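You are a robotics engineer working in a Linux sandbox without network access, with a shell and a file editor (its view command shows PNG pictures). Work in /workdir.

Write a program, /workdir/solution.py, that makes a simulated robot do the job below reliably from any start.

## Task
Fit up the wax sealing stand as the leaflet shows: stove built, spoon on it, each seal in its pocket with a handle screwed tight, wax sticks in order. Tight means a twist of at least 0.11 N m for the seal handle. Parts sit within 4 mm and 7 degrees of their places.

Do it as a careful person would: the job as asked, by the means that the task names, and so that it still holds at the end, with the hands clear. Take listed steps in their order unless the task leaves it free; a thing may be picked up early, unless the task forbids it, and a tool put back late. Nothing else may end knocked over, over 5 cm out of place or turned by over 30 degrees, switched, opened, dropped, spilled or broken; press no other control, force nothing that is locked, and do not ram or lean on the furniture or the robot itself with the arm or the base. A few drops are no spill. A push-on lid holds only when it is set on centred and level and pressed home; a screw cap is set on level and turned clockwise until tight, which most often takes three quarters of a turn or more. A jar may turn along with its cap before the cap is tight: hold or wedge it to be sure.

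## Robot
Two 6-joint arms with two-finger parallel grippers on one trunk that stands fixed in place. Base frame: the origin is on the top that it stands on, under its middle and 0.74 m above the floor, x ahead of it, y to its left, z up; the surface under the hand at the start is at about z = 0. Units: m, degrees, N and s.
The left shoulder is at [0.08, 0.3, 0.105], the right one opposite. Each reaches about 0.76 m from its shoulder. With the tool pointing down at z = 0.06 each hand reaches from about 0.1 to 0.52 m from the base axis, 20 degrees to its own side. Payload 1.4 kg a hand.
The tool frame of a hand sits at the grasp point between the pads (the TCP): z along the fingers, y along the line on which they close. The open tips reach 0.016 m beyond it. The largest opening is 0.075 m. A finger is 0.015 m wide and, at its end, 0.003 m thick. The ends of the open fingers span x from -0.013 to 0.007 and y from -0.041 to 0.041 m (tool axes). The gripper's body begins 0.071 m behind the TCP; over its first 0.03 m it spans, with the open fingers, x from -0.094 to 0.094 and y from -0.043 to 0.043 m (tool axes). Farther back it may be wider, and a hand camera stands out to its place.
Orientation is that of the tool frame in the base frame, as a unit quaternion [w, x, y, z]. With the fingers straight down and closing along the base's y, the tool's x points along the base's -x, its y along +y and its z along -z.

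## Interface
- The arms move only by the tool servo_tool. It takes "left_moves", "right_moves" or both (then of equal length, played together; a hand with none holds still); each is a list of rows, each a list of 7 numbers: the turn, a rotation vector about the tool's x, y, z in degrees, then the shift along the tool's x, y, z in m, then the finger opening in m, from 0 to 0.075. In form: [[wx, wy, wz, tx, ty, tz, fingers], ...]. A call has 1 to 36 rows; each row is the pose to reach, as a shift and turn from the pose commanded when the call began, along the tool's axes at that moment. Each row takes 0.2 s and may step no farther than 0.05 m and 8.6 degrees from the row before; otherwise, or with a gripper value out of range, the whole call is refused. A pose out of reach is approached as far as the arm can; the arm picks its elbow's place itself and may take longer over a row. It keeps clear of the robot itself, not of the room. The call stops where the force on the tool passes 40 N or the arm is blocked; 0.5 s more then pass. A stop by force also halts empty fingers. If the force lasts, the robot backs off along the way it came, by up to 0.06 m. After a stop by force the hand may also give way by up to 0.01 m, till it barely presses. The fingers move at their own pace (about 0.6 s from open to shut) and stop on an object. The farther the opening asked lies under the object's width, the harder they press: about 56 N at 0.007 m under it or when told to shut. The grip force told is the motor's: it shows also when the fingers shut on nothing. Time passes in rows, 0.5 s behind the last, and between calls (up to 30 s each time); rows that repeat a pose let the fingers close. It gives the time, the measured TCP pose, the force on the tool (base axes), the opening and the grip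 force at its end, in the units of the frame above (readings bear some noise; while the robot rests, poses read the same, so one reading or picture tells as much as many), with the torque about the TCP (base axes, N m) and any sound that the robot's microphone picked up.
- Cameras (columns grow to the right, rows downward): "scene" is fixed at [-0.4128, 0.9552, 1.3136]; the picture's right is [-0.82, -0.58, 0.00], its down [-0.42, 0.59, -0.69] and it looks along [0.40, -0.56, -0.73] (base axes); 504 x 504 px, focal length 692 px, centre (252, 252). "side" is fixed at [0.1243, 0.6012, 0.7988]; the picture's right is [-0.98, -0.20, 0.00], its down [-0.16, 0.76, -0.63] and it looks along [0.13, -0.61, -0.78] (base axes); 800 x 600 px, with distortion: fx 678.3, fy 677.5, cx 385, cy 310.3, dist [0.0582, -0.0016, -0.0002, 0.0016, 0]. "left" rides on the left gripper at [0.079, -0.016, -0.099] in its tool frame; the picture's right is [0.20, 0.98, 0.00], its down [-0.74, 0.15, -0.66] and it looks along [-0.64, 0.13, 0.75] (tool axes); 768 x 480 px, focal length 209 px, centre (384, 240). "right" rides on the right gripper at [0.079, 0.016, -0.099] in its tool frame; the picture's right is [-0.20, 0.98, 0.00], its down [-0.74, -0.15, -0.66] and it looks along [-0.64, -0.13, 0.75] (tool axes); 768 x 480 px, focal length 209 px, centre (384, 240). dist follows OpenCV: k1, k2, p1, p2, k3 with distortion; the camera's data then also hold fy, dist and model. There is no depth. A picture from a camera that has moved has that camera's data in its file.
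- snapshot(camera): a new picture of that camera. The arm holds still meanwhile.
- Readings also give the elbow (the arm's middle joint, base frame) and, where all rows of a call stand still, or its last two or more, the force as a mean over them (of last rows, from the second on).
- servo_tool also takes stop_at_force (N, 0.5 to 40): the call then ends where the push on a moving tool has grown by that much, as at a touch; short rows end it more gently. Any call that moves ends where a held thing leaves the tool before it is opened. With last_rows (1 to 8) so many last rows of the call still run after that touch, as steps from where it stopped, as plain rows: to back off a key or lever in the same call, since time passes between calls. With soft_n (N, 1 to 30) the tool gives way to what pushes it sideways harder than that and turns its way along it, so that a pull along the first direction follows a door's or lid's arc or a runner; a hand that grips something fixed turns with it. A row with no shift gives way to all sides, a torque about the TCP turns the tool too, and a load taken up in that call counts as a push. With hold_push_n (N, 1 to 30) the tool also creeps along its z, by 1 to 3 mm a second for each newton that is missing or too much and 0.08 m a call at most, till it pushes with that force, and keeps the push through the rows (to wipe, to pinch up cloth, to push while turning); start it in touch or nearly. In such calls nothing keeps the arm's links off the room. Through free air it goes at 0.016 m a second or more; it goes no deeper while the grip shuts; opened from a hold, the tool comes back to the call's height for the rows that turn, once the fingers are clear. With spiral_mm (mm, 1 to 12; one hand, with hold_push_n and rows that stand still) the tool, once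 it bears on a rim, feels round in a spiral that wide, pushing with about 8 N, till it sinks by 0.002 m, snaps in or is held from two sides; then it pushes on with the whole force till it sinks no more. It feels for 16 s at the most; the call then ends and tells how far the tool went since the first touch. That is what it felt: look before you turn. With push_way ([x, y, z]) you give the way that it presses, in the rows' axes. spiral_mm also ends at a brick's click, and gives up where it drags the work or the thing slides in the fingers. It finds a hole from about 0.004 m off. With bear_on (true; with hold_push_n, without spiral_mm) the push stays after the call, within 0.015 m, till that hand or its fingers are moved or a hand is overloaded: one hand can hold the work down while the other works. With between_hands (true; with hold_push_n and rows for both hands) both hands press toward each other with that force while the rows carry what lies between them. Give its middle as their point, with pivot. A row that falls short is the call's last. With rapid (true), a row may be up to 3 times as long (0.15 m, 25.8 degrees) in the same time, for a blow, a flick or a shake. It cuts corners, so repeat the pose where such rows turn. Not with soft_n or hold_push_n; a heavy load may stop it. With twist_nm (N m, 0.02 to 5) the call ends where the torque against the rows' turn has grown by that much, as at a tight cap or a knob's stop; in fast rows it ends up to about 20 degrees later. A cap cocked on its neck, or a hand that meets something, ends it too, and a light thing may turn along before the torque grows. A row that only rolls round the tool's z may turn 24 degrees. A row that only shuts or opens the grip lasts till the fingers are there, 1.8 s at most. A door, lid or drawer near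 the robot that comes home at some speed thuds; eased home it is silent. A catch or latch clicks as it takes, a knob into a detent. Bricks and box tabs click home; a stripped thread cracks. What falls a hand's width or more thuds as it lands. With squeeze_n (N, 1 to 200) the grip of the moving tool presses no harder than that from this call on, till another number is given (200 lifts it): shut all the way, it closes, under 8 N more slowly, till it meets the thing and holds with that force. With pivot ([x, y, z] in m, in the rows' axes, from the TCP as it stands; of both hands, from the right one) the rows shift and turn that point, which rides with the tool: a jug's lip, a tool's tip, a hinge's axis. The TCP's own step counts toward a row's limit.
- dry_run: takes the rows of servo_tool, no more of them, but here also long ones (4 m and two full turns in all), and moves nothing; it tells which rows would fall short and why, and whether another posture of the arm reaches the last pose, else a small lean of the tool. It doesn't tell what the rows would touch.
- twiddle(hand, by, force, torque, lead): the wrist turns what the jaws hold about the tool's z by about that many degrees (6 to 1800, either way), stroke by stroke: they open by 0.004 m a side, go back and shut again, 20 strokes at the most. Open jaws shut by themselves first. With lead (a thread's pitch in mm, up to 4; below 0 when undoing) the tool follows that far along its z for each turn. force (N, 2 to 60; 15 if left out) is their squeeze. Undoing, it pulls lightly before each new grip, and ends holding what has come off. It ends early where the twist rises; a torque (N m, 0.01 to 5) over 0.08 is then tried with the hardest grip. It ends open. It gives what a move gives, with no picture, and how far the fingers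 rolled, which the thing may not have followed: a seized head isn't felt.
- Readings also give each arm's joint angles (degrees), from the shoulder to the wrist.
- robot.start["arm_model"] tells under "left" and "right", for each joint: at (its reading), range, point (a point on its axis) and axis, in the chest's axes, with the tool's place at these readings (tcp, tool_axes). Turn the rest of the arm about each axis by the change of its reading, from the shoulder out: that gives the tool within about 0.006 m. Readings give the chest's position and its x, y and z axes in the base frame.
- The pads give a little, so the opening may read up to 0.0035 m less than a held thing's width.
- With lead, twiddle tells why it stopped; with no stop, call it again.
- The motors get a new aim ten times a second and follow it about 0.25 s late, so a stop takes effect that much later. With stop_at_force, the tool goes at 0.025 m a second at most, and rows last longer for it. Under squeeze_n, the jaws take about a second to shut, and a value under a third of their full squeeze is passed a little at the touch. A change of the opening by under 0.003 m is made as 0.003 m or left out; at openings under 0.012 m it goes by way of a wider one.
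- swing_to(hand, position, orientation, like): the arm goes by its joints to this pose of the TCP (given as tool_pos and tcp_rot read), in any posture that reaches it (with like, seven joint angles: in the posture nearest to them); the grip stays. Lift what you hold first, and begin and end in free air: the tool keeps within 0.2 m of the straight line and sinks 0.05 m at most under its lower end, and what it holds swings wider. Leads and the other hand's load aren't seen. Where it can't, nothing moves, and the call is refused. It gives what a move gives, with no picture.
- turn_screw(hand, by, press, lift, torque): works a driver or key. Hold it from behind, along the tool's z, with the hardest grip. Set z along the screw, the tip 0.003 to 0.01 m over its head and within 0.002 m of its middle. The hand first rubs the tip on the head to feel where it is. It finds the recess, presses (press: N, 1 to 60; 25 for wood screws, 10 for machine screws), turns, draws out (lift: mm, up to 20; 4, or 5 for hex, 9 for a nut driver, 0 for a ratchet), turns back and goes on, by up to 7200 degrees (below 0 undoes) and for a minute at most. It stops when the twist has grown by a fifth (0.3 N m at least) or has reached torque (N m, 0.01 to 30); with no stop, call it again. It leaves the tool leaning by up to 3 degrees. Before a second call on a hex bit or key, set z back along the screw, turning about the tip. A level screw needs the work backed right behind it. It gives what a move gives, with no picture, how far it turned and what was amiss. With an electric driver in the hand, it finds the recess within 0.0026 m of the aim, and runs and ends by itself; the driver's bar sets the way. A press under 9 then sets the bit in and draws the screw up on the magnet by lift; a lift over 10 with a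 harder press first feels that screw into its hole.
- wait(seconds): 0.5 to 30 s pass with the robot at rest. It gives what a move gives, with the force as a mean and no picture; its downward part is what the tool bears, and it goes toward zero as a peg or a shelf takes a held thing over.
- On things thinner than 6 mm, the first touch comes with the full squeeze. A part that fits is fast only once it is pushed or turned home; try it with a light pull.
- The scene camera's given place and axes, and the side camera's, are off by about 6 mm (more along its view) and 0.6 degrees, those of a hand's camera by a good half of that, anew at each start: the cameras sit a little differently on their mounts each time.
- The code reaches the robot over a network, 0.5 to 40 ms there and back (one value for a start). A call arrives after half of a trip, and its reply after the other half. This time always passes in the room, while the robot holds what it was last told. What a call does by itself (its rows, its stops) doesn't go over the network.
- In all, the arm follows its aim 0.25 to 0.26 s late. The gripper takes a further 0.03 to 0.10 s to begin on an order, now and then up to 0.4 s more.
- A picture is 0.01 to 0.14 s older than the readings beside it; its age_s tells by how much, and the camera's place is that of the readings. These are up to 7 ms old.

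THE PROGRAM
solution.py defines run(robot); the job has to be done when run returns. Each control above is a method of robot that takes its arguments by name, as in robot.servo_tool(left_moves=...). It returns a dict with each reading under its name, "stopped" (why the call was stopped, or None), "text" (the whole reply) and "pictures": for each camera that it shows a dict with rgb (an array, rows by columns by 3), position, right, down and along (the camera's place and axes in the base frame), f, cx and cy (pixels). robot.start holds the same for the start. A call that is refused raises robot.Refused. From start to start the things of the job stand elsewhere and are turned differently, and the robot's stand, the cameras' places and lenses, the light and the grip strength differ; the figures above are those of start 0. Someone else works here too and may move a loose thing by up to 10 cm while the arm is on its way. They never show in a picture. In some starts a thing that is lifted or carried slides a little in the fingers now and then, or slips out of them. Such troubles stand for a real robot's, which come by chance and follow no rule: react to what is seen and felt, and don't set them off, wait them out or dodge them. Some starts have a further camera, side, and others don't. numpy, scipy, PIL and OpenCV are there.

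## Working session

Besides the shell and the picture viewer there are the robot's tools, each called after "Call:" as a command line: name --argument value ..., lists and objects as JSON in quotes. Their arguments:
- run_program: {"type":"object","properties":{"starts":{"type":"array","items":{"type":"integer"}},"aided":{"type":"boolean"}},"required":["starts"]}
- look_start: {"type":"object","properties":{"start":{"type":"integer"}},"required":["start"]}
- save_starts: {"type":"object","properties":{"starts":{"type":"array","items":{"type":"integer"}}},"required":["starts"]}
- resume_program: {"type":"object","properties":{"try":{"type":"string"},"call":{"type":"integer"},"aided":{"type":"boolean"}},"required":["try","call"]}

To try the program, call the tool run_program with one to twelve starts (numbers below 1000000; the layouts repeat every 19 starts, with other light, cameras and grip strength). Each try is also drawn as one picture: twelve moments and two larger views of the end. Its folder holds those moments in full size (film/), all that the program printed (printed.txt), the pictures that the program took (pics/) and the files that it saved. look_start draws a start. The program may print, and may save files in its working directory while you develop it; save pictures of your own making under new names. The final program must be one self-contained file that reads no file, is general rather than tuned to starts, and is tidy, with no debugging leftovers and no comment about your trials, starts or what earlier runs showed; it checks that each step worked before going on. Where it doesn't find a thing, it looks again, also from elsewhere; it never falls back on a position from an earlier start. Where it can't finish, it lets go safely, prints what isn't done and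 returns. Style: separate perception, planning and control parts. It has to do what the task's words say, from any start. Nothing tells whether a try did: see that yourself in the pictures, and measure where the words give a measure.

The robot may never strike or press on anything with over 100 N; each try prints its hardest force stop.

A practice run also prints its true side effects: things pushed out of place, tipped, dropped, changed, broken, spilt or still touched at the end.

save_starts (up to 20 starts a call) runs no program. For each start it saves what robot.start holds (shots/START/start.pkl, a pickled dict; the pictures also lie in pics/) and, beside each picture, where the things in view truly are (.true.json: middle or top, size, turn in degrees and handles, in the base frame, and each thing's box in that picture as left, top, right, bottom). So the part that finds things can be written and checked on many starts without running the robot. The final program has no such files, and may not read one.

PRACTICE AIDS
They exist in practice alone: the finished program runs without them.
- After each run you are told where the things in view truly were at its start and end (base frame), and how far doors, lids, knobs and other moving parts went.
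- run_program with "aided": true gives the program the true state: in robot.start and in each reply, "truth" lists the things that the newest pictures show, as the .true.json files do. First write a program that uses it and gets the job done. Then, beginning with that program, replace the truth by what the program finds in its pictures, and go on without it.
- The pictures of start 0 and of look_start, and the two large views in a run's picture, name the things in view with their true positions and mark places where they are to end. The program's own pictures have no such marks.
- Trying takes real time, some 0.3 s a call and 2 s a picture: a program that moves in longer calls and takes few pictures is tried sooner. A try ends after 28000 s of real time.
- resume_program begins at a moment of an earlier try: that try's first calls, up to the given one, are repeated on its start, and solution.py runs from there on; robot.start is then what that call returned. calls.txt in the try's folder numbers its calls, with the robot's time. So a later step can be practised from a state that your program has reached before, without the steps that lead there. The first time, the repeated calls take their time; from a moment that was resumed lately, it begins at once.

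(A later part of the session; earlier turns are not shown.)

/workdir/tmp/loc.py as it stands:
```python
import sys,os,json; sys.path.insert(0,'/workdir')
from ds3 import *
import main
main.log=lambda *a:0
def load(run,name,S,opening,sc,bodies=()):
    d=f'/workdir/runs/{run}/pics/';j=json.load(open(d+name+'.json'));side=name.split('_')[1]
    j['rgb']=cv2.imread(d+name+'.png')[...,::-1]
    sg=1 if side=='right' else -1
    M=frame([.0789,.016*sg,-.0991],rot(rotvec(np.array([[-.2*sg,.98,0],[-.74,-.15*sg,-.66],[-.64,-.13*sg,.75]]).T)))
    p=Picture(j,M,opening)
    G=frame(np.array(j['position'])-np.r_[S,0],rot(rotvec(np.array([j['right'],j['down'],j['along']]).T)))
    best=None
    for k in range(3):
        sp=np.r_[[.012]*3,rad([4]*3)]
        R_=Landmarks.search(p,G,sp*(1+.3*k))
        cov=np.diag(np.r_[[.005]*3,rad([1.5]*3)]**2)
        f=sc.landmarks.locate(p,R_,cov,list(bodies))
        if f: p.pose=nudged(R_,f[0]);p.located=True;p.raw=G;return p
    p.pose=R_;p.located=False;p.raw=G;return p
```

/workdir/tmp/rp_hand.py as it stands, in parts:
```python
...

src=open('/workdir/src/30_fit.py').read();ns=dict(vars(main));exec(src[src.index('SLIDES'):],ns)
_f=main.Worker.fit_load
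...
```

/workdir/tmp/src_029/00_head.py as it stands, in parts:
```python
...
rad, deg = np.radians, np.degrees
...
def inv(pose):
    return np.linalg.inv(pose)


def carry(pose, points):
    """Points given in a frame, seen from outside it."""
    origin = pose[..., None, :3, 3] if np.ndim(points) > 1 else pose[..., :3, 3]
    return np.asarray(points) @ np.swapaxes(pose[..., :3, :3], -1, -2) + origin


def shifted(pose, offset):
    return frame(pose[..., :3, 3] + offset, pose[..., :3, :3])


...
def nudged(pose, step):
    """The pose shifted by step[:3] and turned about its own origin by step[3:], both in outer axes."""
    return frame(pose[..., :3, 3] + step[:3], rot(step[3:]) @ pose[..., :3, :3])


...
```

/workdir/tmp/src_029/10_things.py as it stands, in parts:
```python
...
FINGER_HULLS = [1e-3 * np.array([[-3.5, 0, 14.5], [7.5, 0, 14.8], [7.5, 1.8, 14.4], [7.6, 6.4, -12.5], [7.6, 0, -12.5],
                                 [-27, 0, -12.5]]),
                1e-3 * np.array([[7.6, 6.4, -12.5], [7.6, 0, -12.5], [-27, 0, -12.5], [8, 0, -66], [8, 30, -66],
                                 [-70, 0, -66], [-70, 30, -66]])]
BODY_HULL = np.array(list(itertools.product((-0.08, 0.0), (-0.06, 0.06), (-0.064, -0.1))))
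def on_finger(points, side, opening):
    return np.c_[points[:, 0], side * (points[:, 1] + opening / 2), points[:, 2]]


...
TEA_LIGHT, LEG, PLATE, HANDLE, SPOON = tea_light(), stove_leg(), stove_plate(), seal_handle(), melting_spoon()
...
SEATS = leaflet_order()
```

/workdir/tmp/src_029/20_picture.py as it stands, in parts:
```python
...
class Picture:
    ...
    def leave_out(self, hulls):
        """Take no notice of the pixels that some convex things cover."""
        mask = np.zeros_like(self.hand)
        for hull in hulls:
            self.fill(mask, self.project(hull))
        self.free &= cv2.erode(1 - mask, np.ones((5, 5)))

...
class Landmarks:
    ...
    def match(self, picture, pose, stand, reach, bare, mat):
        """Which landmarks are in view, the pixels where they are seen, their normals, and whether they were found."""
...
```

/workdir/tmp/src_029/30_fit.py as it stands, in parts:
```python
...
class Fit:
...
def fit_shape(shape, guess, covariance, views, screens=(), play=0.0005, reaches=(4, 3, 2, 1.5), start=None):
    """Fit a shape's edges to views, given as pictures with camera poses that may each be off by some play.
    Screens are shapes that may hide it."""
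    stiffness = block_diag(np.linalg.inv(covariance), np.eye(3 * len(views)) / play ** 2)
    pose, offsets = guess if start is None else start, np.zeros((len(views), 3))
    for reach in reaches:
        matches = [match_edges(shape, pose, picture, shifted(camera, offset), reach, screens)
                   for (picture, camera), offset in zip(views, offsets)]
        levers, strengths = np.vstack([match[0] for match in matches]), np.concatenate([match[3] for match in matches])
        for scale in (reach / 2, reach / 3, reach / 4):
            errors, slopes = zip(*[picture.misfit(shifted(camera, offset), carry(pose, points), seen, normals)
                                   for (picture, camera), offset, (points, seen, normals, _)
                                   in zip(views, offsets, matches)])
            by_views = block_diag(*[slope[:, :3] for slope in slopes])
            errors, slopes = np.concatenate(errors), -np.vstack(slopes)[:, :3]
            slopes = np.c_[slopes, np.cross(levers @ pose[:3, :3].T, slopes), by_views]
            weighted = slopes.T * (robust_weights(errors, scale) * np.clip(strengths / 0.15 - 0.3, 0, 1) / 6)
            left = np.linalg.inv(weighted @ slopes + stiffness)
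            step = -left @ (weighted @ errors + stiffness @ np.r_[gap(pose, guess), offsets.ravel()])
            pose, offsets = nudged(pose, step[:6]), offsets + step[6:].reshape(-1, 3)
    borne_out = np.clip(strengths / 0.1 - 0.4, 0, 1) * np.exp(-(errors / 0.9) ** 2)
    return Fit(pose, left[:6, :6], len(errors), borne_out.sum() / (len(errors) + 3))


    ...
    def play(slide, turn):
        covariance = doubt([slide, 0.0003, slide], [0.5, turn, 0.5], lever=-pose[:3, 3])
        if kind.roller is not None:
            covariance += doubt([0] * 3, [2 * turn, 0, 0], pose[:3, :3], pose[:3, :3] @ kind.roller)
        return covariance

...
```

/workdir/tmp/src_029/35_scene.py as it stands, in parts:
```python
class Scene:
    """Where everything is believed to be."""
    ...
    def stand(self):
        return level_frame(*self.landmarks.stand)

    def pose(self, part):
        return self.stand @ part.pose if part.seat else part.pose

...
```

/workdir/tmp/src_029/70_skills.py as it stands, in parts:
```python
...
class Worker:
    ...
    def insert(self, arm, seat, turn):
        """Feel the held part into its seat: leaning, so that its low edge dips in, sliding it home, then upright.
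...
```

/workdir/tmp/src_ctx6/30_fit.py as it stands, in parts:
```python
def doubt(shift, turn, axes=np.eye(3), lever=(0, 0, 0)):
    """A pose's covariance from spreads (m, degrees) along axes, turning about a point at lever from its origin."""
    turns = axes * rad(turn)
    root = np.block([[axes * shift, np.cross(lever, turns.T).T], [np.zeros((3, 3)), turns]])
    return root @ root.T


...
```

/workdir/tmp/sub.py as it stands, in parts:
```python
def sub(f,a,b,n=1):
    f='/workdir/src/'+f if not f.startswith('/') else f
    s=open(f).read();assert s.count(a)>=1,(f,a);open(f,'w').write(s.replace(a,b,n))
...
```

```bash
cd /workdir && cat src/60_arm.py; cat src/01_dev.py; cat xp.py
```

```text
# ========================================================================================================= control

@dataclass
class Load:
    part: Part
    pose: np.ndarray   # in the tool, by the last picture
    known: np.ndarray  # the same, as gripped or as last seen from the side
    opening: float
    doubtful: bool = False  # it may have slid


def between(start, end, step, turn):
    """Poses on the straight way from start to end, the end included."""
    change = gap(end, start)
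    count = int(max(np.linalg.norm(change[:3]) / step, np.linalg.norm(change[3:]) / turn)) + 1
    return [nudged(start, change * k / count) for k in range(1, count + 1)]


class Arm:
    """One arm: it moves the tool to true poses in the cell, and calibrates itself with each picture."""

    # The joints are springs toward their aims, with a friction that grows with their load.
    STIFFNESS, FRICTION, LOAD_FRICTION = np.array([80, 80, 80, 10, 10, 10]), [0.35, 0.27, 0.33, 0.05, 0.08, 0.07], 0.165
    DAMPING = np.array([0, 0, 0, 0.8, 0.8, 0.8])  # in rows: how much longer the wrist takes to follow
    LONGEST_ROW, WIDEST_ROW, MOST_ROWS, CALMING_ROWS = 0.043, rad(7.5), 36, 3

    def __init__(self, robot, side, scene):
        self.robot, self.side, self.scene = robot, side, scene
        start = robot.start
        self.kinematics = Kinematics(start['arm_model'][side], start['chest position'])
        self.calibration = Calibration(self.kinematics, STAND_AHEAD)
        self.joints, self.slack = self.kinematics.rest, np.zeros(6)
        self.read(start)
        self.aim, self.bias, self.fingers = self.joints, np.zeros(6), FULL_OPENING
        axes = np.transpose([start['pictures'][side][key] for key in ('right', 'down', 'along')])
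        self.mount = frame([0.0789, 0.016 if side == 'right' else -0.016, -0.0991],
                           rot(rotvec(self.kinematics.tool[:3, :3].T @ axes)))
        self.picture, self.blank, self.load = None, None, None

    # ---- readings

    def read(self, reply):
        turn = Rotation.from_quat(np.roll(reply[self.side + '_tcp_rot'], -1)).as_matrix()
        joints = self.kinematics.inverse(frame(reply[self.side + '_tool_pos'], turn))[0]
        self.calibration.travel(joints - self.joints)
        self.joints = joints
        self.opening, self.moment = reply[self.side + '_opening'], reply[self.side + '_moment']
        self.force = np.array(reply[self.side + '_force'])  # DEV

    @property
    def tool(self):
        return self.calibration.predict(self.joints, self.slack)

    @property
    def held(self):
        """The pose of the part in the hand."""
        return self.tool @ self.load.pose

    # ---- pictures

    def snap(self):
        return Picture(self.robot.snapshot(camera=self.side)['pictures'][self.side], self.mount, self.opening)

    def look(self, picture=None):
        """Take a picture, find where it was taken from, and learn from that."""
        picture = picture or self.snap()
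        guess, slopes, covariance = self.calibration.expect(self.joints, self.slack, self.mount)
        bodies = self.scene.loose() + ([(self.load.part.kind.shape, self.held)] if self.load else [])
        found = self.scene.landmarks.locate(picture, guess, covariance, bodies)
        if found:
            self.calibration.learn(slopes, covariance, *found)
        picture.located, picture.pose = bool(found), nudged(guess, found[0]) if found else guess
        self.picture = picture
        return picture

    def find_stand(self):
        """Tie the arm to the cell by a first picture of the stand."""
        picture = self.blank = self.snap()
        self.mount = picture.mount = fit_mount([picture], self.mount)
        guess, slopes, covariance = self.calibration.expect(self.joints, self.slack, self.mount)
        information = np.diag(np.r_[[0.005] * 3, rad([1.2] * 3)] ** -2)
        rough = gap(Landmarks.search(picture, guess, np.sqrt(np.diag(covariance))), guess)
        step = np.linalg.solve(np.linalg.inv(covariance) + information, information @ rough)
        self.calibration.learn(slopes, covariance, step, information)
        if not self.look(picture).located:
            self.calibration = Calibration(self.kinematics, STAND_AHEAD)
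        return picture.located

    # ---- motion

    def lag(self, joints, torques=0):
        """How far a moving joint trails its aim."""
        return (self.FRICTION + self.LOAD_FRICTION * np.abs(self.kinematics.loads(joints) - torques)) / self.STIFFNESS

    def path_of(self, tools):
        path = self.calibration.joints_for(tools)[0]
        if self.kinematics.room(path).min() < 0:
            raise Refusal('a pose is out of reach')
        return path

    def aims_for(self, start, path, torques):
        """Aims that lead the joints along a path and exert torques, in spite of friction, play and damping."""
        aims, at = [], start
        path, torques = (np.concatenate([values, [values[-1]] * self.CALMING_ROWS]) for values in (path, torques))
        speeds = np.gradient(np.vstack([start, path]), axis=0)[1:]
        for joints, speed, torque in zip(path, speeds, torques):
            moving = np.abs(joints - at) > rad(0.08)
            self.slack, at = np.where(moving, np.sign(joints - at), self.slack), np.where(moving, joints, at)
            lead = (self.lag(joints, torque) + self.calibration.PLAY) * self.slack + self.DAMPING * speed
            aims.append(at + lead + torque / self.STIFFNESS + self.bias)
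        return aims

    def send(self, aims, **options):
        """Play joint aims as rows; returns the reply of the last call."""
        poses, steps = [self.kinematics.forward(self.aim)[0]], [self.aim]
        for aim in aims:
            count = len(between(poses[-1], self.kinematics.forward(aim)[0], self.LONGEST_ROW, self.WIDEST_ROW))
            for step in np.linspace(steps[-1], aim, count + 1)[1:]:
                steps.append(step)
                poses.append(self.kinematics.forward(step)[0])
        for first in range(0, len(poses) - 1, self.MOST_ROWS):
            rows = inv(poses[first]) @ np.array(poses[first + 1:first + 1 + self.MOST_ROWS])
            rows = np.c_[deg(rotvec(rows[:, :3, :3])), rows[:, :3, 3], np.full(len(rows), self.fingers)]
            moves, postures = {self.side + '_moves': rows.tolist()}, np.array(steps[first + 1:first + 1 + len(rows)])
            try:
                self.rehearse(moves, postures)
                reply = self.robot.servo_tool(**moves, **options)
            except self.robot.Refused as refusal:
                raise Refusal(str(refusal)) from refusal
            self.read(reply)
            self.aim = postures[-1]
            if reply['stopped'] or 'out of reach' in reply['text']:
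                self.aim = self.joints + self.bias + (0 if reply['stopped'] else self.lag(self.joints) * self.slack)
                log('  STOP', reply['stopped'], self.opening, self.force)
                raise Trouble(reply['stopped'] or 'the arm fell short of a pose')
        return reply

    def rehearse(self, moves, postures):
        """Ask the robot beforehand about rows that come near its body or a joint's end."""
        if self.kinematics.elbow_room(postures).min() < 0.04 or self.kinematics.room(postures).min() < rad(2):
            short = re.search(r'fall short: row (\d+)', self.robot.dry_run(**moves)['text'])
            if short:
                self.kinematics.shun(postures[int(short[1]) - 1], 5)
                log('  refused', deg(self.kinematics.shunned[-1]), self.kinematics.elbow_room(self.kinematics.shunned[-1]))
                raise Refusal('the robot would be in its own way')

    def follow(self, path):
        """Move through free air along joint vectors, easing into the last."""
        start = self.joints - self.calibration.PLAY * self.slack
        before = path[-2] if len(path) > 1 else start
        path = np.vstack([path[:-1], before + np.outer([0.7, 1.0], path[-1] - before)])
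        reply = self.send(self.aims_for(start, path, 0 * path))
        surplus = self.aim - self.joints - self.lag(self.joints) * self.slack - self.bias
        self.bias = self.bias + np.where(np.abs(self.joints - start) > rad(0.4), 0.6, 0.3) * surplus.clip(-0.02, 0.02)
        return reply

    def line(self, *poses, step=0.02, turn=rad(5)):
        """Move the tool in straight lines through poses."""
        way = [self.tool]
        for pose in poses:
            way += between(way[-1], pose, step, turn)
        return self.follow(self.path_of(np.array(way[1:])))

    def travel(self, tool):
        """Move to a tool pose over whatever stands in the way."""
        return self.follow(plan_route(self, self.path_of(tool), self.fingers, Relief(self.scene.bodies())))

    def settle(self, goal, tolerance):
        """Bring the tool to the pose that goal() gives, by eye; returns how far it is off."""
        for _ in range(3):
            self.line(goal())
            self.look()
            miss = np.linalg.norm(gap(self.tool, goal())[:3])
            if miss < tolerance:
                break
        return miss

    def press(self, stroke, point):
        """Move in touch. The stroke lists tool poses, each with the force to exert at a point of the tool."""
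        poses, forces = (np.array(column) for column in zip(*stroke))
        path = self.path_of(poses)
        tools, points, axes = self.kinematics.forward(path)
        torques = np.sum(np.cross(axes, carry(tools, point) - points) * forces, -1).T
        return self.send(self.aims_for(path[0], path[1:], torques[1:]))

    def grip(self, opening, squeeze=200):
        self.fingers = float(np.clip(opening, 0, FULL_OPENING))
        return self.send([self.aim], squeeze_n=squeeze)


def log(*a):
    with open('my.txt','a') as f: print(*a,file=f)
def fmt(g): return ' '.join('%.1f'%v for v in g[:3]*1e3)+' | '+' '.join('%.1f'%v for v in deg(g[3:]))
def true_at(part,scene): return TRUE(part,scene)
def true_held(arm,pose): return HELD(arm,pose)
def now(job): return NOW(job)
def where():
    import traceback,sys
    return ' '.join('%s:%d'%(f.name,f.lineno) for f in traceback.extract_tb(sys.exc_info()[2]))
FORCE_WITNESS=False
np.set_printoptions(suppress=True,precision=1,linewidth=200)
TROUBLES=[]
def dev_cap(job):
    TROUBLES.append(1)
    if len(TROUBLES)>=7 or float(now(job).split('/')[0])>2100: raise RuntimeError('dev cap')
"""helpers for experiments"""
import sys,time,pickle,traceback
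from main import *
from dev import Logged
np.set_printoptions(suppress=True,precision=1,linewidth=200)
LOG=[]
def say(*a):
    with open('my.txt','a') as f: print(*a,file=f)
def fmt(g): return f'{g[:3]*1e3} {deg(g[3:])}'
def view(a,x,y,z,roll=0,pitch=0):
    return tool_pose([x,y,z],heading(np.array([x,y])-a.calibration.state[:2])+rad(roll),rad(pitch))
def anchor(a):
    sg=1 if a.side=='left' else -1
    a.line(view(a,-0.05,sg*0.29,0.17,0,5),view(a,-0.06,sg*0.13,0.17,sg*10,5),step=.03)
    assert a.find_stand()
    for v in [(-.04,sg*.04,.15,sg*40,20),(-.1,sg*.08,.14,-sg*20,5),(-.02,sg*.1,.14,sg*10,25)]:
        try: a.line(view(a,*v),step=.03,turn=rad(6));a.look()
        except Trouble: say('unreachable',v)
def settle(a,T,tol=.001,n=4):
    for k in range(n):
        a.line(T);a.look();e=gap(a.tool,T);say('   settle',fmt(e))
        if np.linalg.norm(e[:3])<tol: break
def stand_of(robot):
    return next((np.array(t['centre'])*[1,1,0] for n,k,r in robot.log for t in r.get('truth',[]) if t['name']=='sealing stand'),np.zeros(3))
def truth(robot,name,near=None):
    S=stand_of(robot)
    for n,k,r in robot.log[::-1]:
        c=[t for t in r.get('truth',[]) if t['name']==name]
        if c:
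            t=min(c,key=lambda t:np.linalg.norm((t['centre']-S)[:2]-near[:2])) if near is not None else c[0]
            return '(%.0f %.0f %.0f y%.0f t%.0f)'%(*(np.array(t['centre'])-S)*1e3,t['yaw'],t['tilt'])
def wrapped(go):
    def run(robot):
        robot=Logged(robot);with_truth(robot)
        try: go(robot)
        except Exception: say(traceback.format_exc())
        finally: robot.save();pickle.dump(PICS,open('pics.pkl','wb'))
    return run
def ramp(a,b,n):
    g=gap(b[0],a[0]);return [(nudged(a[0],g*k/n),a[1]+(b[1]-a[1])*k/n) for k in range(0,n+1)]

def true_parts(robot,scene):
    """seed the scene from the truth"""
    T={}
    for n,k,r in robot.log:
        for t in r.get('truth',[]): T[(t['name'],)+tuple(np.round(np.array(t['centre'][:2])/.01))]=t
    S=np.array([t['centre'] for t in T.values() if t['name']=='sealing stand'][0])*[1,1,0]
    
    K={'tea light':TEA_LIGHT,'stove plate':PLATE,'seal handle':HANDLE,'melting spoon':SPOON,'stove leg':LEG,'sealing wax stick':STICKS['red'],**{k.name:k for k in SEALS.values()}}
    for t in T.values():
        if t['name'] not in K: continue
        k=K[t['name']];c=np.array(t['centre'])-S;R=spin(Z,rad(t['yaw']+{'hexagon seal':30,'oval seal':90,'melting spoon':180}.get(t['name'],0)))@spin(Y,rad(t['tilt']))
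        if any(p.pose is not None and p.kind.name[-5:]==k.name[-5:] and np.linalg.norm(carry(p.pose,k.middle)-c)<.01 for p in scene.parts): continue
        k=STICKS[['blue','red','green'][int(round((c[0]+.03)/.045))]] if 'stick' in t['name'] else k
        P=frame(c-R@k.middle,R);next(p for p in scene.parts if p.kind is k and p.pose is None).pose=P
def reyaw(scene,part,pics):
    k=part.kind;c=carry(part.pose,k.middle);best=None
    for a in rad(np.arange(0,360,10)):
        P=turned(part.pose,Z*a,c)
        f=fit_shape(k.shape,P,doubt([.002]*3,[3,3,6],lever=P[:3,:3]@k.middle),[(p,p.pose) for p in pics],reaches=(4,2))
        if best is None or f.support>best.support: best=f
    part.pose=best.pose;say('reyaw',best.support,best.count)
def in_hand(a):
    p=a.look();k=a.load.part.kind
    f=fit_shape(k.shape,a.load.pose,doubt([.0007,.0003,.0007],[.5,1.5,.5],lever=-a.load.pose[:3,3]),[(p,p.mount)])
    say('   in hand',fmt(gap(f.pose,a.load.pose)),f.count,'%.2f'%f.support);a.load.pose=f.pose
def pick(scene,part,plan):
    a=plan.arm;a.fingers=min(plan.width+2*FINGER_ROOM,.075)
    a.travel(backed(part.pose@plan.grasp,HOVER));pics=[]
    for h in (None,.012,0,0):
        if h is not None: a.line(backed(part.pose@plan.grasp,h))
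        pics.append(a.look());f=scene.track(part,pics);e=gap(a.tool,backed(part.pose@plan.grasp,HOVER if h is None else h))
        say('  pick',h,fmt(e),f.count,'%.2f'%f.support,pics[-1].counts)
        if h==0 and np.linalg.norm(e[:3])<.0015: break
    r=a.grip(0,part.kind.squeeze);a.load=Load(part,inv(a.tool)@part.pose);a.load.pose[1,3]-=carry(a.load.pose,plan.grasp[:3,3])[1];part.pose=None
    say('  gripped',a.opening,r[a.side+'_gripper_force']);in_hand(a)
    a.line(backed(a.tool,HOVER));in_hand(a)

import main
_f0=main.Arm.follow
def _follow(s,path,**o):
    q0=s.joints.copy();r=_f0(s,path,**o)
    with open('moves.txt','a') as f: print(int(s.side=='left'),*s.joints,*(s.joints-q0),*(s.aim-s.joints),*s.slack,*(s.joints-s.calibration.PLAY*s.slack-path[-1]),*s.bias,file=f)
    return r
main.Arm.follow=_follow

PICS=[]
_l0=main.Arm.look
def _look(s,picture=None):
    p=_l0(s,picture);p.call=len(s.robot.log)-1
    PICS.append(dict(call=p.call,side=s.side,pose=p.pose,mount=p.mount,opening=p.opening,located=p.located,counts=p.counts,stand=s.scene.landmarks.stand.copy(),tool=s.tool,load=s.load and (s.load.part.kind.name,s.load.pose.copy())));return p
main.Arm.look=_look
def with_truth(robot):
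    def TRUE(part,scene):
        n='sealing wax stick' if 'stick' in part.kind.name else part.kind.name
        return truth(robot,n,carry(scene.pose(part),part.kind.middle)) if 'truth' in robot.start else ''
    def HELD(arm,pose):
        if 'truth' not in robot.start: return ''
        k=arm.load.part.kind;n='sealing wax stick' if 'stick' in k.name else k.name
        S=stand_of(robot)
        P=arm.tool@pose;c=carry(P,k.middle)
        r=[r for n_,k_,r in robot.log[::-1][:40] if n_=='snapshot'][:1]
        c_=[t for t in (r[0].get('truth',[]) if r else []) if t['name']==n]
        if not c_: return 'T?'
        t=min(c_,key=lambda t:np.linalg.norm(t['centre']-S-c))
        return 'T(%.0f %.0f %.0f t%.0f/%.0f)'%(*(c-t['centre']+S)*1e3,deg(angle_between(P[:3,2],Z)),t['tilt'])
    def NOW(job): return '%.0f/%d'%([r['time_s'] for n,k,r in robot.log if 'time_s' in r][-1],len(robot.log)-1)
    main.TRUE,main.HELD,main.NOW=TRUE,HELD,NOW
```

```bash
cd /workdir && grep -c WITNESS runs/*/my.txt | grep -v ':0' | tail -50; cat ds3.py; grep -h WITNESS runs/02[2-8]*/my.txt | head -70
```

```text
runs/021_start26/my.txt:6
runs/021_start34/my.txt:3
runs/021_start88/my.txt:4
runs/022_start32/my.txt:3
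runs/022_start35/my.txt:3
runs/022_start36/my.txt:8
runs/022_start38/my.txt:5
runs/022_start39/my.txt:5
runs/022_start41/my.txt:7
runs/022_start43/my.txt:3
runs/022_start46/my.txt:6
runs/023_start1011/my.txt:7
runs/023_start1012/my.txt:4
runs/023_start1013/my.txt:2
runs/023_start38/my.txt:11
runs/023_start39/my.txt:5
runs/023_start40/my.txt:17
runs/023_start43/my.txt:2
runs/024_start2000/my.txt:4
runs/024_start2001/my.txt:7
runs/024_start2002/my.txt:3
runs/024_start2003/my.txt:3
runs/024_start2004/my.txt:5
runs/024_start2005/my.txt:8
runs/024_start2006/my.txt:4
runs/024_start2007/my.txt:5
runs/024_start2008/my.txt:3
runs/024_start2009/my.txt:7
runs/024_start2010/my.txt:10
runs/024_start2011/my.txt:5
runs/026_start3000/my.txt:2
runs/026_start3001/my.txt:6
runs/026_start3002/my.txt:5
runs/026_start3003/my.txt:1
runs/026_start3004/my.txt:6
runs/026_start3005/my.txt:9
runs/026_start3006/my.txt:3
runs/026_start3007/my.txt:5
runs/027_start3013/my.txt:2
runs/027_start3014/my.txt:1
runs/027_start3015/my.txt:1
runs/027_start3016/my.txt:20
runs/027_start3018/my.txt:2
runs/027_start3020/my.txt:4
runs/028_start3016/my.txt:2
runs/028_start3017/my.txt:5
runs/028_start3019/my.txt:2
runs/028_start3022/my.txt:3
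runs/028_start3024/my.txt:2
runs/028_start3026/my.txt:2
from ds2 import *
class Run:
    def __init__(s,run):
        d=s.d=glob.glob(f'/workdir/runs/{run}')[0];s.L=pickle.load(open(d+'/log.pkl','rb'));s.M=pickle.load(open(d+'/pics.pkl','rb'))
        files=[f for f in sorted(glob.glob(d+'/pics/*.png'),key=lambda f:int(f.split('/')[-1].split('_')[0])) if '/000_' not in f]
        s.F=dict(zip([i for i,l in enumerate(s.L) if l[0]=='snapshot'],files))
        s.S=next((np.array(t['centre'])*[1,1,0] for n,k,r in s.L for t in r.get('truth',[]) if t['name']=='sealing stand'),None)
    def pic(s,m):
        data=dict(s.L[m['call']][2]['pictures'][m['side']]);data['rgb']=cv2.imread(s.F[m['call']])[...,::-1]
        p=Picture(data,m['mount'],m['opening']);p.pose,p.located,p.meta,p.file,p.call=m['pose'],m['located'],m,s.F[m['call']],m['call']
        p.truth=[dict(t,centre=np.array(t['centre'])-s.S) for t in s.L[m['call']][2].get('truth',[])]
        return p
    def pics(s,a,b): return [s.pic(m) for m in s.M if a<=m['call']<=b]
    def scene(s,p):
        sc=Scene();sc.landmarks.stand=p.meta['stand'].copy();sc.unseen=[];sc.robot=frame([-s.S[0],-s.S[1],0]);return sc
def label(im,t):
    cv2.putText(im,str(t),(3,12),0,.4,(0,255,255),1);return im
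def views_of(R,c,n=3,a=0,b=9999,pred=lambda m:True):
    def key(m):
        l=carry(inv(m['pose']),c);u=208.7*l[:2]/max(l[2],1e-3)
        return np.linalg.norm(l)+(l[2]<.03 or abs(u[0])>330 or u[1]<-200 or u[1]>60)*9
    return [R.pic(m) for m in sorted([m for m in R.M if a<=m['call']<=b and pred(m)],key=key)[:n]]
   WITNESS 2 [-11. 262. -52.] 0.0 -0.0 -0.5 | -0.1 -0.1 0.1 199 0.70 0.70 T(-0 7 -0 t0/1)
   WITNESS 2 [ -59. -189.  -36.] 0.1 0.3 -1.2 | -0.2 0.2 -0.0 142 0.67 0.72 T(1 -0 1 t8/8)
   WITNESS 2 [  67. -214. -100.] -1.1 0.3 -0.3 | -0.1 0.4 0.1 145 0.65 0.70 T(0 0 1 t9/8)
   WITNESS 2 [ -59. -207.  -54.] 0.1 0.0 -1.7 | -0.0 -0.9 0.0 127 0.40 0.49 T(0 0 3 t6/5)
   WITNESS 2 [-65. 124. -39.] 0.0 0.1 0.2 | -0.0 -0.2 0.1 195 0.50 0.51 T(1 -0 0 t8/8)
   WITNESS 2 [ -90. -256.   33.] 0.6 0.1 1.8 | -0.9 0.5 0.4 171 0.43 0.52 T(-0 -0 -1 t2/0)
   WITNESS 2 [ -18. -180.  -52.] -0.2 0.3 -0.5 | -0.2 -0.1 0.1 66 0.69 0.71 T(-0 0 2 t11/11)
   WITNESS 2 [ -35. -198.  -49.] 0.2 0.2 -0.6 | -0.1 1.3 0.1 65 0.48 0.55 T(-0 -0 2 t9/11)
   WITNESS 2 [ -67. -193.    6.] -0.5 0.3 -2.3 | -0.2 -0.3 0.1 62 0.53 0.66 T(-1 1 3 t11/11)
   WITNESS 2 [ -36. -179. -100.] -0.6 0.2 1.1 | -0.1 -0.2 0.1 61 0.50 0.59 T(0 -0 1 t9/9)
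   WITNESS 2 [-27. 175. -55.] 1.4 0.2 -1.1 | -0.1 0.1 0.1 160 0.39 0.50 T(1 0 0 t8/7)
   WITNESS 2 [-105. -187. -168.] -0.2 0.0 0.9 | -0.0 -0.1 -0.0 98 0.61 0.65 T(1 -0 -0 t8/7)
   WITNESS 2 [   8. -219.  -76.] -1.5 -0.0 0.2 | 0.0 -0.3 0.0 127 0.51 0.56 T(-0 -0 0 t9/8)
   WITNESS 2 [ -72. -155.   40.] -0.2 0.5 1.3 | -0.2 -1.0 0.1 126 0.50 0.58 T(-0 -0 1 t9/9)
   WITNESS 2 [ -11. -190.  -62.] -0.5 0.4 -0.9 | -0.2 -0.2 0.1 63 0.64 0.70 T(0 -0 2 t11/11)
   WITNESS 2 [ -50. -205.  -47.] -0.5 0.3 -0.6 | -0.2 -0.8 0.1 63 0.54 0.59 T(-1 -0 2 t11/11)
   WITNESS 2 [ -23. -209.  -12.] -0.4 0.4 -1.4 | -0.2 -0.7 0.1 64 0.50 0.63 T(-1 -1 2 t11/11)
   WITNESS 2 [-104. -241. -126.] -0.9 -0.0 0.2 | 0.0 0.3 0.0 112 0.53 0.57 T(0 1 -0 t8/7)
   WITNESS 2 [ -90. -251.   -7.] -1.4 3.6 0.2 | -15.7 -1.3 9.6 130 0.39 0.47 T(1 -1 0 t19/9)
   WITNESS 2 [   5. -243.  -94.] 0.8 0.1 1.0 | -0.1 1.7 0.0 129 0.48 0.56 T(1 -1 1 t3/2)
   WITNESS 2 [  -9. -166.  -43.] -0.1 0.4 0.1 | -0.2 -0.9 0.2 69 0.55 0.62 T(-0 0 1 t10/10)
   WITNESS 2 [ -19. -212.  -96.] -0.8 0.4 -0.8 | -0.2 -0.7 0.1 65 0.69 0.74 T(0 -1 2 t10/10)
   WITNESS 2 [-57. 216. -30.] 0.7 0.1 -0.3 | -0.0 -0.3 0.0 167 0.50 0.54 T(-1 1 0 t8/8)
   WITNESS 2 [  52. -214.   -4.] 0.1 0.4 0.0 | -0.2 0.2 0.1 148 0.63 0.65 T(0 0 1 t8/8)
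   WITNESS 2 [ -29. -234.  -15.] -1.3 0.2 -0.5 | -0.1 -0.6 0.0 63 0.74 0.80 T(0 1 1 t10/10)
   WITNESS 2 [ -45. -162.   -2.] -0.5 0.1 -0.8 | -0.0 -0.6 0.0 67 0.60 0.71 T(-1 -1 2 t11/10)
   WITNESS 2 [ 114. -157.   16.] 0.4 -0.2 0.3 | 0.1 0.7 0.1 140 0.43 0.48 T(1 0 1 t8/7)
   WITNESS 2 [  83. -206.  -28.] -1.1 0.0 0.3 | -0.0 -0.7 -0.0 144 0.51 0.57 T(1 0 -0 t9/8)
   WITNESS 2 [-67. 129.  25.] 0.2 0.2 0.3 | -0.0 0.2 0.1 190 0.42 0.43 T(0 -1 1 t9/9)
   WITNESS 2 [  88. -187.  -69.] 0.4 0.7 -0.3 | -0.4 0.4 0.2 149 0.62 0.63 T(0 0 1 t8/8)
   WITNESS 2 [  76. -124.  -71.] -0.2 0.1 -1.3 | -0.0 0.4 0.0 147 0.57 0.61 T(-0 0 1 t8/8)
   WITNESS 2 [ -98. -169.   -5.] -0.9 1.2 -0.8 | -5.5 -2.5 2.0 123 0.33 0.55 T(0 -0 1 t7/1)
   WITNESS 2 [ -98. -165.   -5.] -1.2 1.4 -0.3 | -6.4 -1.4 2.5 128 0.50 0.57 T(1 -1 -0 t7/1)
   WITNESS 2 [ -97. -167.   -3.] -2.2 2.2 0.4 | -10.0 -1.9 3.8 121 0.36 0.56 T(0 -1 0 t11/1)
   WITNESS 2 [ -43. -171.  -73.] -0.5 0.4 -0.6 | -0.2 -0.3 0.1 64 0.70 0.78 T(0 -0 1 t11/10)
   WITNESS 2 [ -11. -195.  -25.] -0.7 0.4 -0.7 | -0.2 -0.5 0.1 63 0.60 0.70 T(-0 -1 1 t10/10)
   WITNESS 2 [ -51. -208.  -11.] -0.6 0.4 -1.0 | -0.3 -1.0 0.1 62 0.49 0.62 T(-1 0 2 t12/11)
   WITNESS 1 [  78.   18. -100.] -3.4 -0.1 -5.5 | 0.0 -5.7 0.0 53 0.34 0.51 T(-2 1 -1 t13/8)
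   WITNESS 1 [  78.   18. -100.] 3.7 -0.0 5.0 | 0.0 5.5 0.0 38 0.25 0.50 T(0 0 0 t2/3)
   WITNESS 2 [ -98. -228.  -45.] 0.8 -2.4 -0.6 | 10.9 2.0 -3.8 150 0.25 0.55 T(0 0 0 t12/11)
   WITNESS 2 [ -19. -151.  -59.] -0.0 0.3 -0.1 | -0.2 -0.0 0.1 66 0.56 0.57 T(0 -0 1 t11/11)
   WITNESS 2 [  30. -196.  -86.] 0.6 0.1 -1.4 | -0.1 -0.2 0.0 81 0.36 0.52 T(-0 -0 1 t10/10)
   WITNESS 2 [-57. 202.  -7.] 0.3 0.0 -0.6 | -0.0 0.7 0.0 168 0.59 0.59 T(0 0 1 t9/10)
   WITNESS 2 [-39. 232. -23.] 0.5 0.0 -0.3 | 0.0 0.5 0.0 168 0.43 0.45 T(1 1 1 t9/9)
   WITNESS 2 [-42. 222. -30.] -0.6 -0.2 1.0 | 0.0 -0.7 -0.1 160 0.53 0.54 T(0 0 -1 t8/9)
   WITNESS 2 [-37. 194.  22.] -0.9 -0.2 1.2 | 0.1 -0.7 -0.1 177 0.49 0.52 T(-1 1 -1 t9/10)
   WITNESS 2 [   6. -202.  -23.] -0.6 0.2 -1.2 | -0.1 0.3 0.0 151 0.57 0.65 T(-0 -0 1 t8/8)
   WITNESS 2 [  -1. -217.  -80.] -0.8 0.1 -0.5 | -0.1 -3.9 0.0 128 0.42 0.66 T(-0 -0 1 t8/8)
   WITNESS 2 [  16.  190. -106.] 0.7 0.0 -1.5 | -0.0 0.1 0.0 160 0.48 0.54 T(-0 0 -0 t8/8)
   WITNESS 2 [-79. 174.  23.] 0.0 0.5 -0.2 | -0.1 -1.1 0.3 171 0.41 0.45 T(0 -0 1 t7/8)
   WITNESS 2 [ -95. -206.  -53.] 0.6 -0.1 2.0 | 0.2 1.0 0.1 197 0.35 0.53 T(-0 0 -0 t3/1)
   WITNESS 2 [  -9.  215. -122.] 0.3 -0.1 -0.3 | 0.0 0.2 -0.0 164 0.45 0.47 T(1 1 2 t8/8)
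   WITNESS 2 [ -40. -217.    9.] -0.7 0.1 -0.9 | -0.1 -0.4 0.0 143 0.53 0.58 T(0 -0 1 t8/9)
   WITNESS 2 [   0. -177.  -84.] 0.5 -0.0 -1.0 | -0.0 -0.4 0.0 121 0.50 0.56 T(-0 -0 2 t6/5)
   WITNESS 2 [   7. -204.  -52.] 0.3 0.4 -0.3 | -0.2 0.2 0.1 67 0.65 0.67 T(-1 -1 1 t10/11)
   WITNESS 2 [ -48. -205.  -46.] -0.1 0.3 -0.2 | -0.2 -1.9 0.1 67 0.42 0.49 T(-1 1 2 t12/11)
   WITNESS 2 [ -22. -209.  -10.] -0.6 0.4 -1.6 | -0.3 -0.5 0.1 63 0.47 0.58 T(-1 0 2 t11/11)
   WITNESS 2 [-107. -241. -124.] 0.3 0.0 1.5 | -0.0 2.0 -0.0 101 0.46 0.53 T(1 -0 -1 t7/8)
   WITNESS 2 [-64. 129. -41.] 0.2 0.0 -0.0 | -0.0 0.1 0.1 192 0.58 0.58 T(1 0 -0 t8/8)
   WITNESS 2 [-38. 180. -23.] 1.2 -0.0 -0.8 | -0.0 0.0 0.0 163 0.55 0.60 T(-1 1 0 t8/9)
   WITNESS 2 [-127. -140.   -8.] -0.5 0.5 -0.2 | -2.4 -0.0 1.7 198 0.40 0.44 T(-1 0 0 t4/4)
   WITNESS 2 [  48. -213.  -23.] 0.8 0.4 -0.4 | -0.2 0.4 0.1 152 0.69 0.70 T(0 -1 1 t8/8)
   WITNESS 2 [  36. -253.   -5.] 0.7 0.8 -0.5 | -0.4 0.3 0.2 149 0.58 0.60 T(-0 -1 1 t8/8)
   WITNESS 2 [  13. -155.  -43.] 0.6 0.7 -0.7 | -0.3 -0.1 0.2 134 0.55 0.60 T(-0 0 1 t8/8)
   WITNESS 2 [ -35. -218.  -57.] 0.1 0.0 -1.4 | -0.0 -1.0 0.0 120 0.47 0.59 T(0 -0 1 t6/6)
   WITNESS 2 [  -1. -219.  -87.] -1.5 0.4 -0.6 | -0.2 -0.6 0.1 64 0.62 0.69 T(-0 0 2 t9/9)
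   WITNESS 2 [-55. 178. -25.] 0.8 0.1 -1.4 | -0.1 0.7 0.1 165 0.44 0.48 T(-1 1 1 t9/9)
   WITNESS 2 [-22. 218. -12.] -5.5 -0.0 2.3 | -0.0 -5.1 0.0 136 0.12 0.50 T(0 1 1 t3/4)
   WITNESS 2 [ 81. 241. -56.] -0.1 0.2 0.3 | 0.1 -0.1 0.1 226 0.56 0.58 T(-1 -0 -1 t2/1)
   WITNESS 2 [ -32. -220.  -50.] -0.1 0.1 -0.9 | -0.1 -0.9 0.0 119 0.43 0.46 T(0 0 2 t6/6)
```

```bash
cd /workdir && cat > tmp/hd.py <<'EOF'
import glob,re,numpy as np
rows=[]
for f in sorted(glob.glob('/workdir/runs/02[1-8]*/my.txt')):
    cur=None
    for l in open(f):
        if re.match(r'^[a-z].* (left|right) \d',l):
            cur=dict(run=f.split('/')[-2],kind=l.split(' left')[0].split(' right')[0],ev=[]);rows.append(cur)
        elif cur is not None:
            w=l.split()
            if not w: continue
            if w[0] in('felt','down'): cur['ev'].append((w[0][0],[float(x) for x in w[1:4]]))
            elif w[0]=='WITNESS': cur['ev'].append(('W',None))
            elif w[0]=='seated': cur['ev'].append(('S'+w[1][0],None));cur=None
            elif w[0]=='TROUBLE': cur['ev'].append(('T:'+' '.join(w[1:9]),None));cur=None
H=[r for r in rows if r['kind']=='seal handle']
print(len(H))
last=[]
for r in H:
    e=r['ev'];d=[v for k,v in e if k=='d']
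    ok=e and e[-1][0]=='ST'
    if ok and d: last.append((*d[-1],any(k=='W' for k,v in e),[v for k,v in e if k=='f'][-1][2]))
    if not ok or (d and d[-1][2]>-3.6) or sum(k=='f' for k,v in e)>1: print(r['run'],' '.join(k+('' if v is None else '(%.1f,%.1f,%.1f)'%tuple(v)) for k,v in e))
A=np.array(last,float)
for w in (0,1):
    B=A[A[:,3]==w];print(w,len(B),'down',np.percentile(B[:,2],[0,5,25,50,75,95,100]).round(1),'felt',np.percentile(B[:,4],[0,5,25,50,75,95,100]).round(1),'side',np.percentile(np.hypot(B[:,0],B[:,1]),[50,95,100]).round(1))
EOF
./py tmp/hd.py
```

```text
185
021_start26 T:the seal handle is not where it was
021_start26 T:the seal handle is not where it was
021_start26 W f(1.0,1.8,-0.6) W f(-0.7,-0.4,-4.1) d(-0.5,-0.4,-4.1) ST
021_start26 f(-0.6,1.2,-3.6) d(-0.6,1.4,-3.4) ST
021_start34 f(-0.8,-0.6,-3.2) d(-0.6,-0.6,-3.1) ST
021_start88 T:the seal handle is not where it was
022_start32 f(1.1,-1.1,-3.7) d(1.3,-1.2,-3.5) ST
022_start39 T:the seal handle is not where it was
022_start41 T:the seal handle is not where it was
022_start41 T:the seal handle is not where it was
022_start46 f(-0.9,-0.1,-3.5) d(-0.6,0.2,-3.2) ST
022_start46 T:the seal handle is not where it was
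022_start46 T:the seal handle is not where it was
022_start46 W f(-1.9,1.2,-1.2) W f(-1.9,1.7,-3.9) d(-2.0,1.6,-3.8) ST
023_start1011 T:the seal handle is not where it was
023_start1011 T:the seal handle is not where it was
023_start1011 W f(0.4,0.3,-0.8) W f(0.2,0.4,-4.4) d(0.2,0.3,-4.3) ST
023_start1011 f(0.3,-0.1,-0.6) W f(-1.1,-0.0,-3.8) d(-0.9,-0.1,-3.8) ST
023_start1012 T:stopped in row 26 (right hand): the held
023_start1013 T:the seal handle is not where it was
023_start1013 T:injected drop t 497/319 attempt:2347 fill:2337 place:2223 insert:17
023_start39 T:the seal handle is not where it was
023_start39 T:stopped in row 5 (right hand): the held
023_start40 T:stopped in row 6 (right hand): the held
023_start40 W f(1.4,1.4,-1.2) W f(-0.0,-0.0,-5.0) d(0.3,0.1,-4.9) ST
023_start40 W f(0.6,1.3,-1.7) W f(2.2,0.6,-1.4) W f(0.8,-0.3,-4.9) d(1.5,-0.6,-4.1) ST
024_start2001 T:the seal handle is not where it was
024_start2001 W f(0.7,1.1,-0.9) W f(2.4,-0.0,0.3) W f(0.6,0.7,-1.8) W f(1.8,-0.4,-4.0) d(2.1,-0.5,-4.1) ST
024_start2002 T:the seal handle is not where it was
024_start2002 T:the seal handle is not where it was
024_start2003 T:the seal handle is not where it was
024_start2003 T:the seal handle is not where it was
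024_start2003 T:the seal handle is not where it was
024_start2003 f(-2.0,0.0,-3.3) d(-1.8,0.3,-3.1) ST
024_start2007 T:the seal handle is not where it was
024_start2008 f(1.1,0.8,-0.2) W f(1.1,-0.3,-4.0) d(1.0,-0.2,-4.0) ST
024_start2010 W f(1.2,0.9,-0.4) W W f(-0.4,0.1,-3.9) d(-0.3,-0.1,-3.8) ST
026_start3000 T:injected drop t 633/406 attempt:2380 fill:2370 place:2258 insert:31
026_start3001 f(2.2,-0.3,-0.5) W f(1.7,0.2,-0.3) W f(-0.2,-1.0,-4.0) d(-0.1,-1.0,-4.1) ST
026_start3002 T:stopped in row 6 (right hand): the held
026_start3003 T:the seal handle is not where it was
026_start3004 T:the seal handle is not where it was
026_start3005 T:the seal handle is not where it was
026_start3005 W f(1.4,-0.4,-1.3) W f(-0.2,-0.9,-1.3) W f(0.5,1.2,-4.7) d(0.5,1.2,-4.6) ST
026_start3006 T:the seal handle is not where it was
026_start3006 T:injected drop t 582/342 attempt:2380 fill:2370 place:2258 insert:31
026_start3006 T:the seal handle is not where it was
026_start3006 T:stopped in row 6 (right hand): the held
026_start3007 W W f(0.4,1.5,-1.2) W f(-0.7,0.0,-4.9) d(-0.4,-0.2,-5.0) ST
027_start3013 T:injected jam t 253/134 attempt:2443 fill:2433 place:2312 insert:46
027_start3013 T:injected jam t 302/165 attempt:2443 fill:2433 place:2312 insert:46
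027_start3013 T:injected jam t 444/245 attempt:2443 fill:2433 place:2312 insert:46
027_start3015 T:injected jam t 252/147 attempt:2443 fill:2433 place:2312 insert:46
027_start3015 T:injected jam t 299/182 attempt:2443 fill:2433 place:2312 insert:46
027_start3015 f(1.3,-0.9,-3.8) d(1.0,-0.5,-3.4) ST
027_start3017 T:injected jam t 264/154 attempt:2443 fill:2433 place:2312 insert:46
027_start3017 T:injected jam t 357/212 attempt:2443 fill:2433 place:2312 insert:46
027_start3017 T:injected jam t 440/267 attempt:2443 fill:2433 place:2312 insert:46
028_start3013 T:injected jam t 300/161 attempt:2457 fill:2447 place:2326 insert:46
028_start3013 T:injected jam t 379/209 attempt:2457 fill:2447 place:2326 insert:46
028_start3013 T:injected jam t 458/255 attempt:2457 fill:2447 place:2326 insert:46
028_start3015 T:injected jam t 259/142 attempt:2457 fill:2447 place:2326 insert:46
028_start3015 T:injected jam t 336/193 attempt:2457 fill:2447 place:2326 insert:46
028_start3017 T:injected jam t 290/166 attempt:2457 fill:2447 place:2326 insert:46
028_start3017 T:injected jam t 375/213 attempt:2457 fill:2447 place:2326 insert:46
028_start3017 f(0.9,-2.1,1.1) W f(2.0,-2.2,1.4) W f(1.2,-1.2,1.5) W f(1.8,-1.8,1.8) W f(1.4,-0.5,0.1) T:the seal handle does not go in t
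028_start3017 T:injected jam t 660/386 attempt:2457 fill:2447 place:2326 insert:46
028_start3019 T:injected jam t 250/160 attempt:2457 fill:2447 place:2326 insert:46
028_start3019 T:injected jam t 322/202 attempt:2457 fill:2447 place:2326 insert:46
028_start3019 T:injected jam t 394/244 attempt:2457 fill:2447 place:2326 insert:46
028_start3019 f(1.1,0.7,-0.5) W f(-0.7,0.0,-4.1) d(-0.4,0.2,-4.1) ST
028_start3019 f(0.8,-0.6,-2.5) d(0.7,-0.4,-2.5) ST
0 70 down [-5.6 -5.  -4.3 -4.1 -3.8 -3.3 -2.5] felt [-5.5 -5.  -4.3 -4.1 -3.9 -3.5 -2.5] side [0.9 1.8 2.1]
1 63 down [-5.7 -5.4 -4.8 -4.3 -4.1 -3.8 -3.6] felt [-5.5 -5.4 -4.8 -4.5 -4.1 -3.9 -3.8] side [1.  2.2 2.6]
```

```bash
cd /workdir && cat > tmp/e.py <<'EOF'
from sub import *
sub('30_fit.py','''    """Fit a shape's edges to views, given as pictures with camera poses that may each be off by some play.
    Screens are shapes that may hide it."""
    stiffness = block_diag(np.linalg.inv(covariance), np.eye(3 * len(views)) / play ** 2)
''','''    """Fit a shape's edges to views, given as pictures with camera poses that may each be off by some play.
    Screens are shapes that may hide it."""
    stiffness = block_diag(np.linalg.inv(covariance), np.diag(np.repeat(play * np.ones(len(views)), 3) ** -2))
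''',1)
EOF
cd tmp && ../py e.py; cd .. && ./build.sh && cat > tmp/c2013.py <<'EOF'
import sys; sys.path.insert(0,'/workdir/tmp')
from loc import *
P,st=pickle.load(open('/workdir/tmp/a2013.pkl','rb'));sc=Scene();sc.landmarks.stand=st
seat=[s for s in SEATS if s.kind is HANDLE][1];T=sc.stand@seat.pose
rng=np.random.default_rng(0)
def search(G,views,cov,n,play):
    best=None
    for k in range(n):
        f=fit_shape(HANDLE.shape,G,cov,views,(),play,(6,4,3,2,1.5),nudged(G,rng.multivariate_normal(np.zeros(6),cov/2)))
        if best is None or f.support>best.support: best=f
    return best
def show(n,H): print(n,'foot',((H[:3,3]-T[:3,3])*1e3).round(1),'axis',deg(H[:2,2]).round(1))
a,b=P['379_right'],P['384_left']
tool=a.pose@inv(a.mount);b.leave_out([carry(tool,on_finger(h,np.sign((inv(tool)@b.pose)[1,3]),.026)) for h in FINGER_HULLS]+[carry(tool,BODY_HULL)])
G=shifted(T,.022*Z)
for pl in (.0001,.0003,.0005,.001,.002):
    f=search(G,[(a,a.pose),(b,b.pose)],doubt([.004]*3,[8,8,1]),40,np.array([.0001,pl]));print(pl,f.count,'%.2f'%f.support)
    C=inv(a.pose)@f.pose
    for n in ['379_right','389_right','391_right','393_right']:
        p=P[n];H=p.pose@C
        g=fit_shape(HANDLE.shape,H,doubt([.0007]*3,[1.5]*3,lever=H[:3,:3]@(.055*Z)),[(p,p.pose)],(),.0001);show('   '+n,H);show('        kept %.2f'%g.support,g.pose)
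EOF
./py tmp/c2013.py
```

```text
0.0001 170 0.53
   379_right foot [-1.4  2.8 21.3] axis [6.9 3.1]
        kept 0.39 foot [-1.   2.2 21.9] axis [6.8 3.7]
   389_right foot [-1.6  3.7 11. ] axis [6.  3.3]
        kept 0.38 foot [-1.   2.9 11.7] axis [5.7 3.9]
   391_right foot [-0.5  2.4  3.4] axis [-0.1 -0.3]
        kept 0.50 foot [0.3 1.4 4.3] axis [-0.7  0.5]
   393_right foot [-0.4  2.4  3.4] axis [-0.2 -0.3]
        kept 0.49 foot [0.5 1.4 4.2] axis [-0.8  0.5]
0.0003 170 0.53
   379_right foot [-1.4  2.7 21.2] axis [7.3 2.6]
        kept 0.51 foot [-0.9  2.1 22. ] axis [7.1 3. ]
   389_right foot [-1.5  3.5 10.8] axis [6.4 2.8]
        kept 0.49 foot [-1.1  3.  11.7] axis [6.1 3.1]
   391_right foot [-0.5  2.3  3.2] axis [ 0.3 -0.9]
        kept 0.59 foot [0.3 1.4 4.3] axis [-0.3 -0.3]
   393_right foot [-0.3  2.3  3.2] axis [ 0.2 -0.9]
        kept 0.57 foot [0.4 1.5 4.2] axis [-0.3 -0.3]
0.0005 170 0.61
   379_right foot [-1.5  3.1 22. ] axis [7.9 1.6]
        kept 0.66 foot [-0.8  2.6 22.4] axis [7.4 2. ]
   389_right foot [-1.7  4.  11.6] axis [6.9 1.9]
        kept 0.66 foot [-0.9  3.5 12.1] axis [6.4 2.2]
   391_right foot [-0.7  2.7  4.1] axis [ 0.8 -1.8]
        kept 0.65 foot [-0.3  2.1  4.6] axis [ 0.5 -1.5]
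   393_right foot [-0.6  2.7  4. ] axis [ 0.7 -1.8]
        kept 0.65 foot [-0.2  2.3  4.5] axis [ 0.5 -1.6]
0.001 171 0.74
   379_right foot [-0.9  2.7 22.4] axis [7.7 1.9]
        kept 0.69 foot [-0.7  2.7 22.5] axis [7.6 1.9]
   389_right foot [-1.1  3.5 12. ] axis [6.8 2.1]
        kept 0.69 foot [-0.8  3.4 12.2] axis [6.6 2.2]
   391_right foot [-0.2  2.2  4.5] axis [ 0.6 -1.5]
        kept 0.67 foot [-0.1  1.8  4.7] axis [ 0.6 -1.2]
   393_right foot [-0.   2.2  4.5] axis [ 0.6 -1.5]
        kept 0.66 foot [-0.   2.   4.6] axis [ 0.6 -1.5]
0.002 171 0.76
   379_right foot [-0.7  2.6 22.5] axis [7.8 2.1]
        kept 0.69 foot [-0.6  2.7 22.5] axis [7.8 2. ]
   389_right foot [-0.9  3.4 12.1] axis [6.9 2.3]
        kept 0.68 foot [-0.8  3.3 12.2] axis [6.8 2.4]
   391_right foot [0.  2.1 4.6] axis [ 0.8 -1.3]
        kept 0.68 foot [0.  1.7 4.7] axis [ 0.7 -1. ]
   393_right foot [0.2 2.1 4.6] axis [ 0.7 -1.3]
        kept 0.65 foot [0.2 1.8 4.6] axis [ 0.7 -1.1]
```

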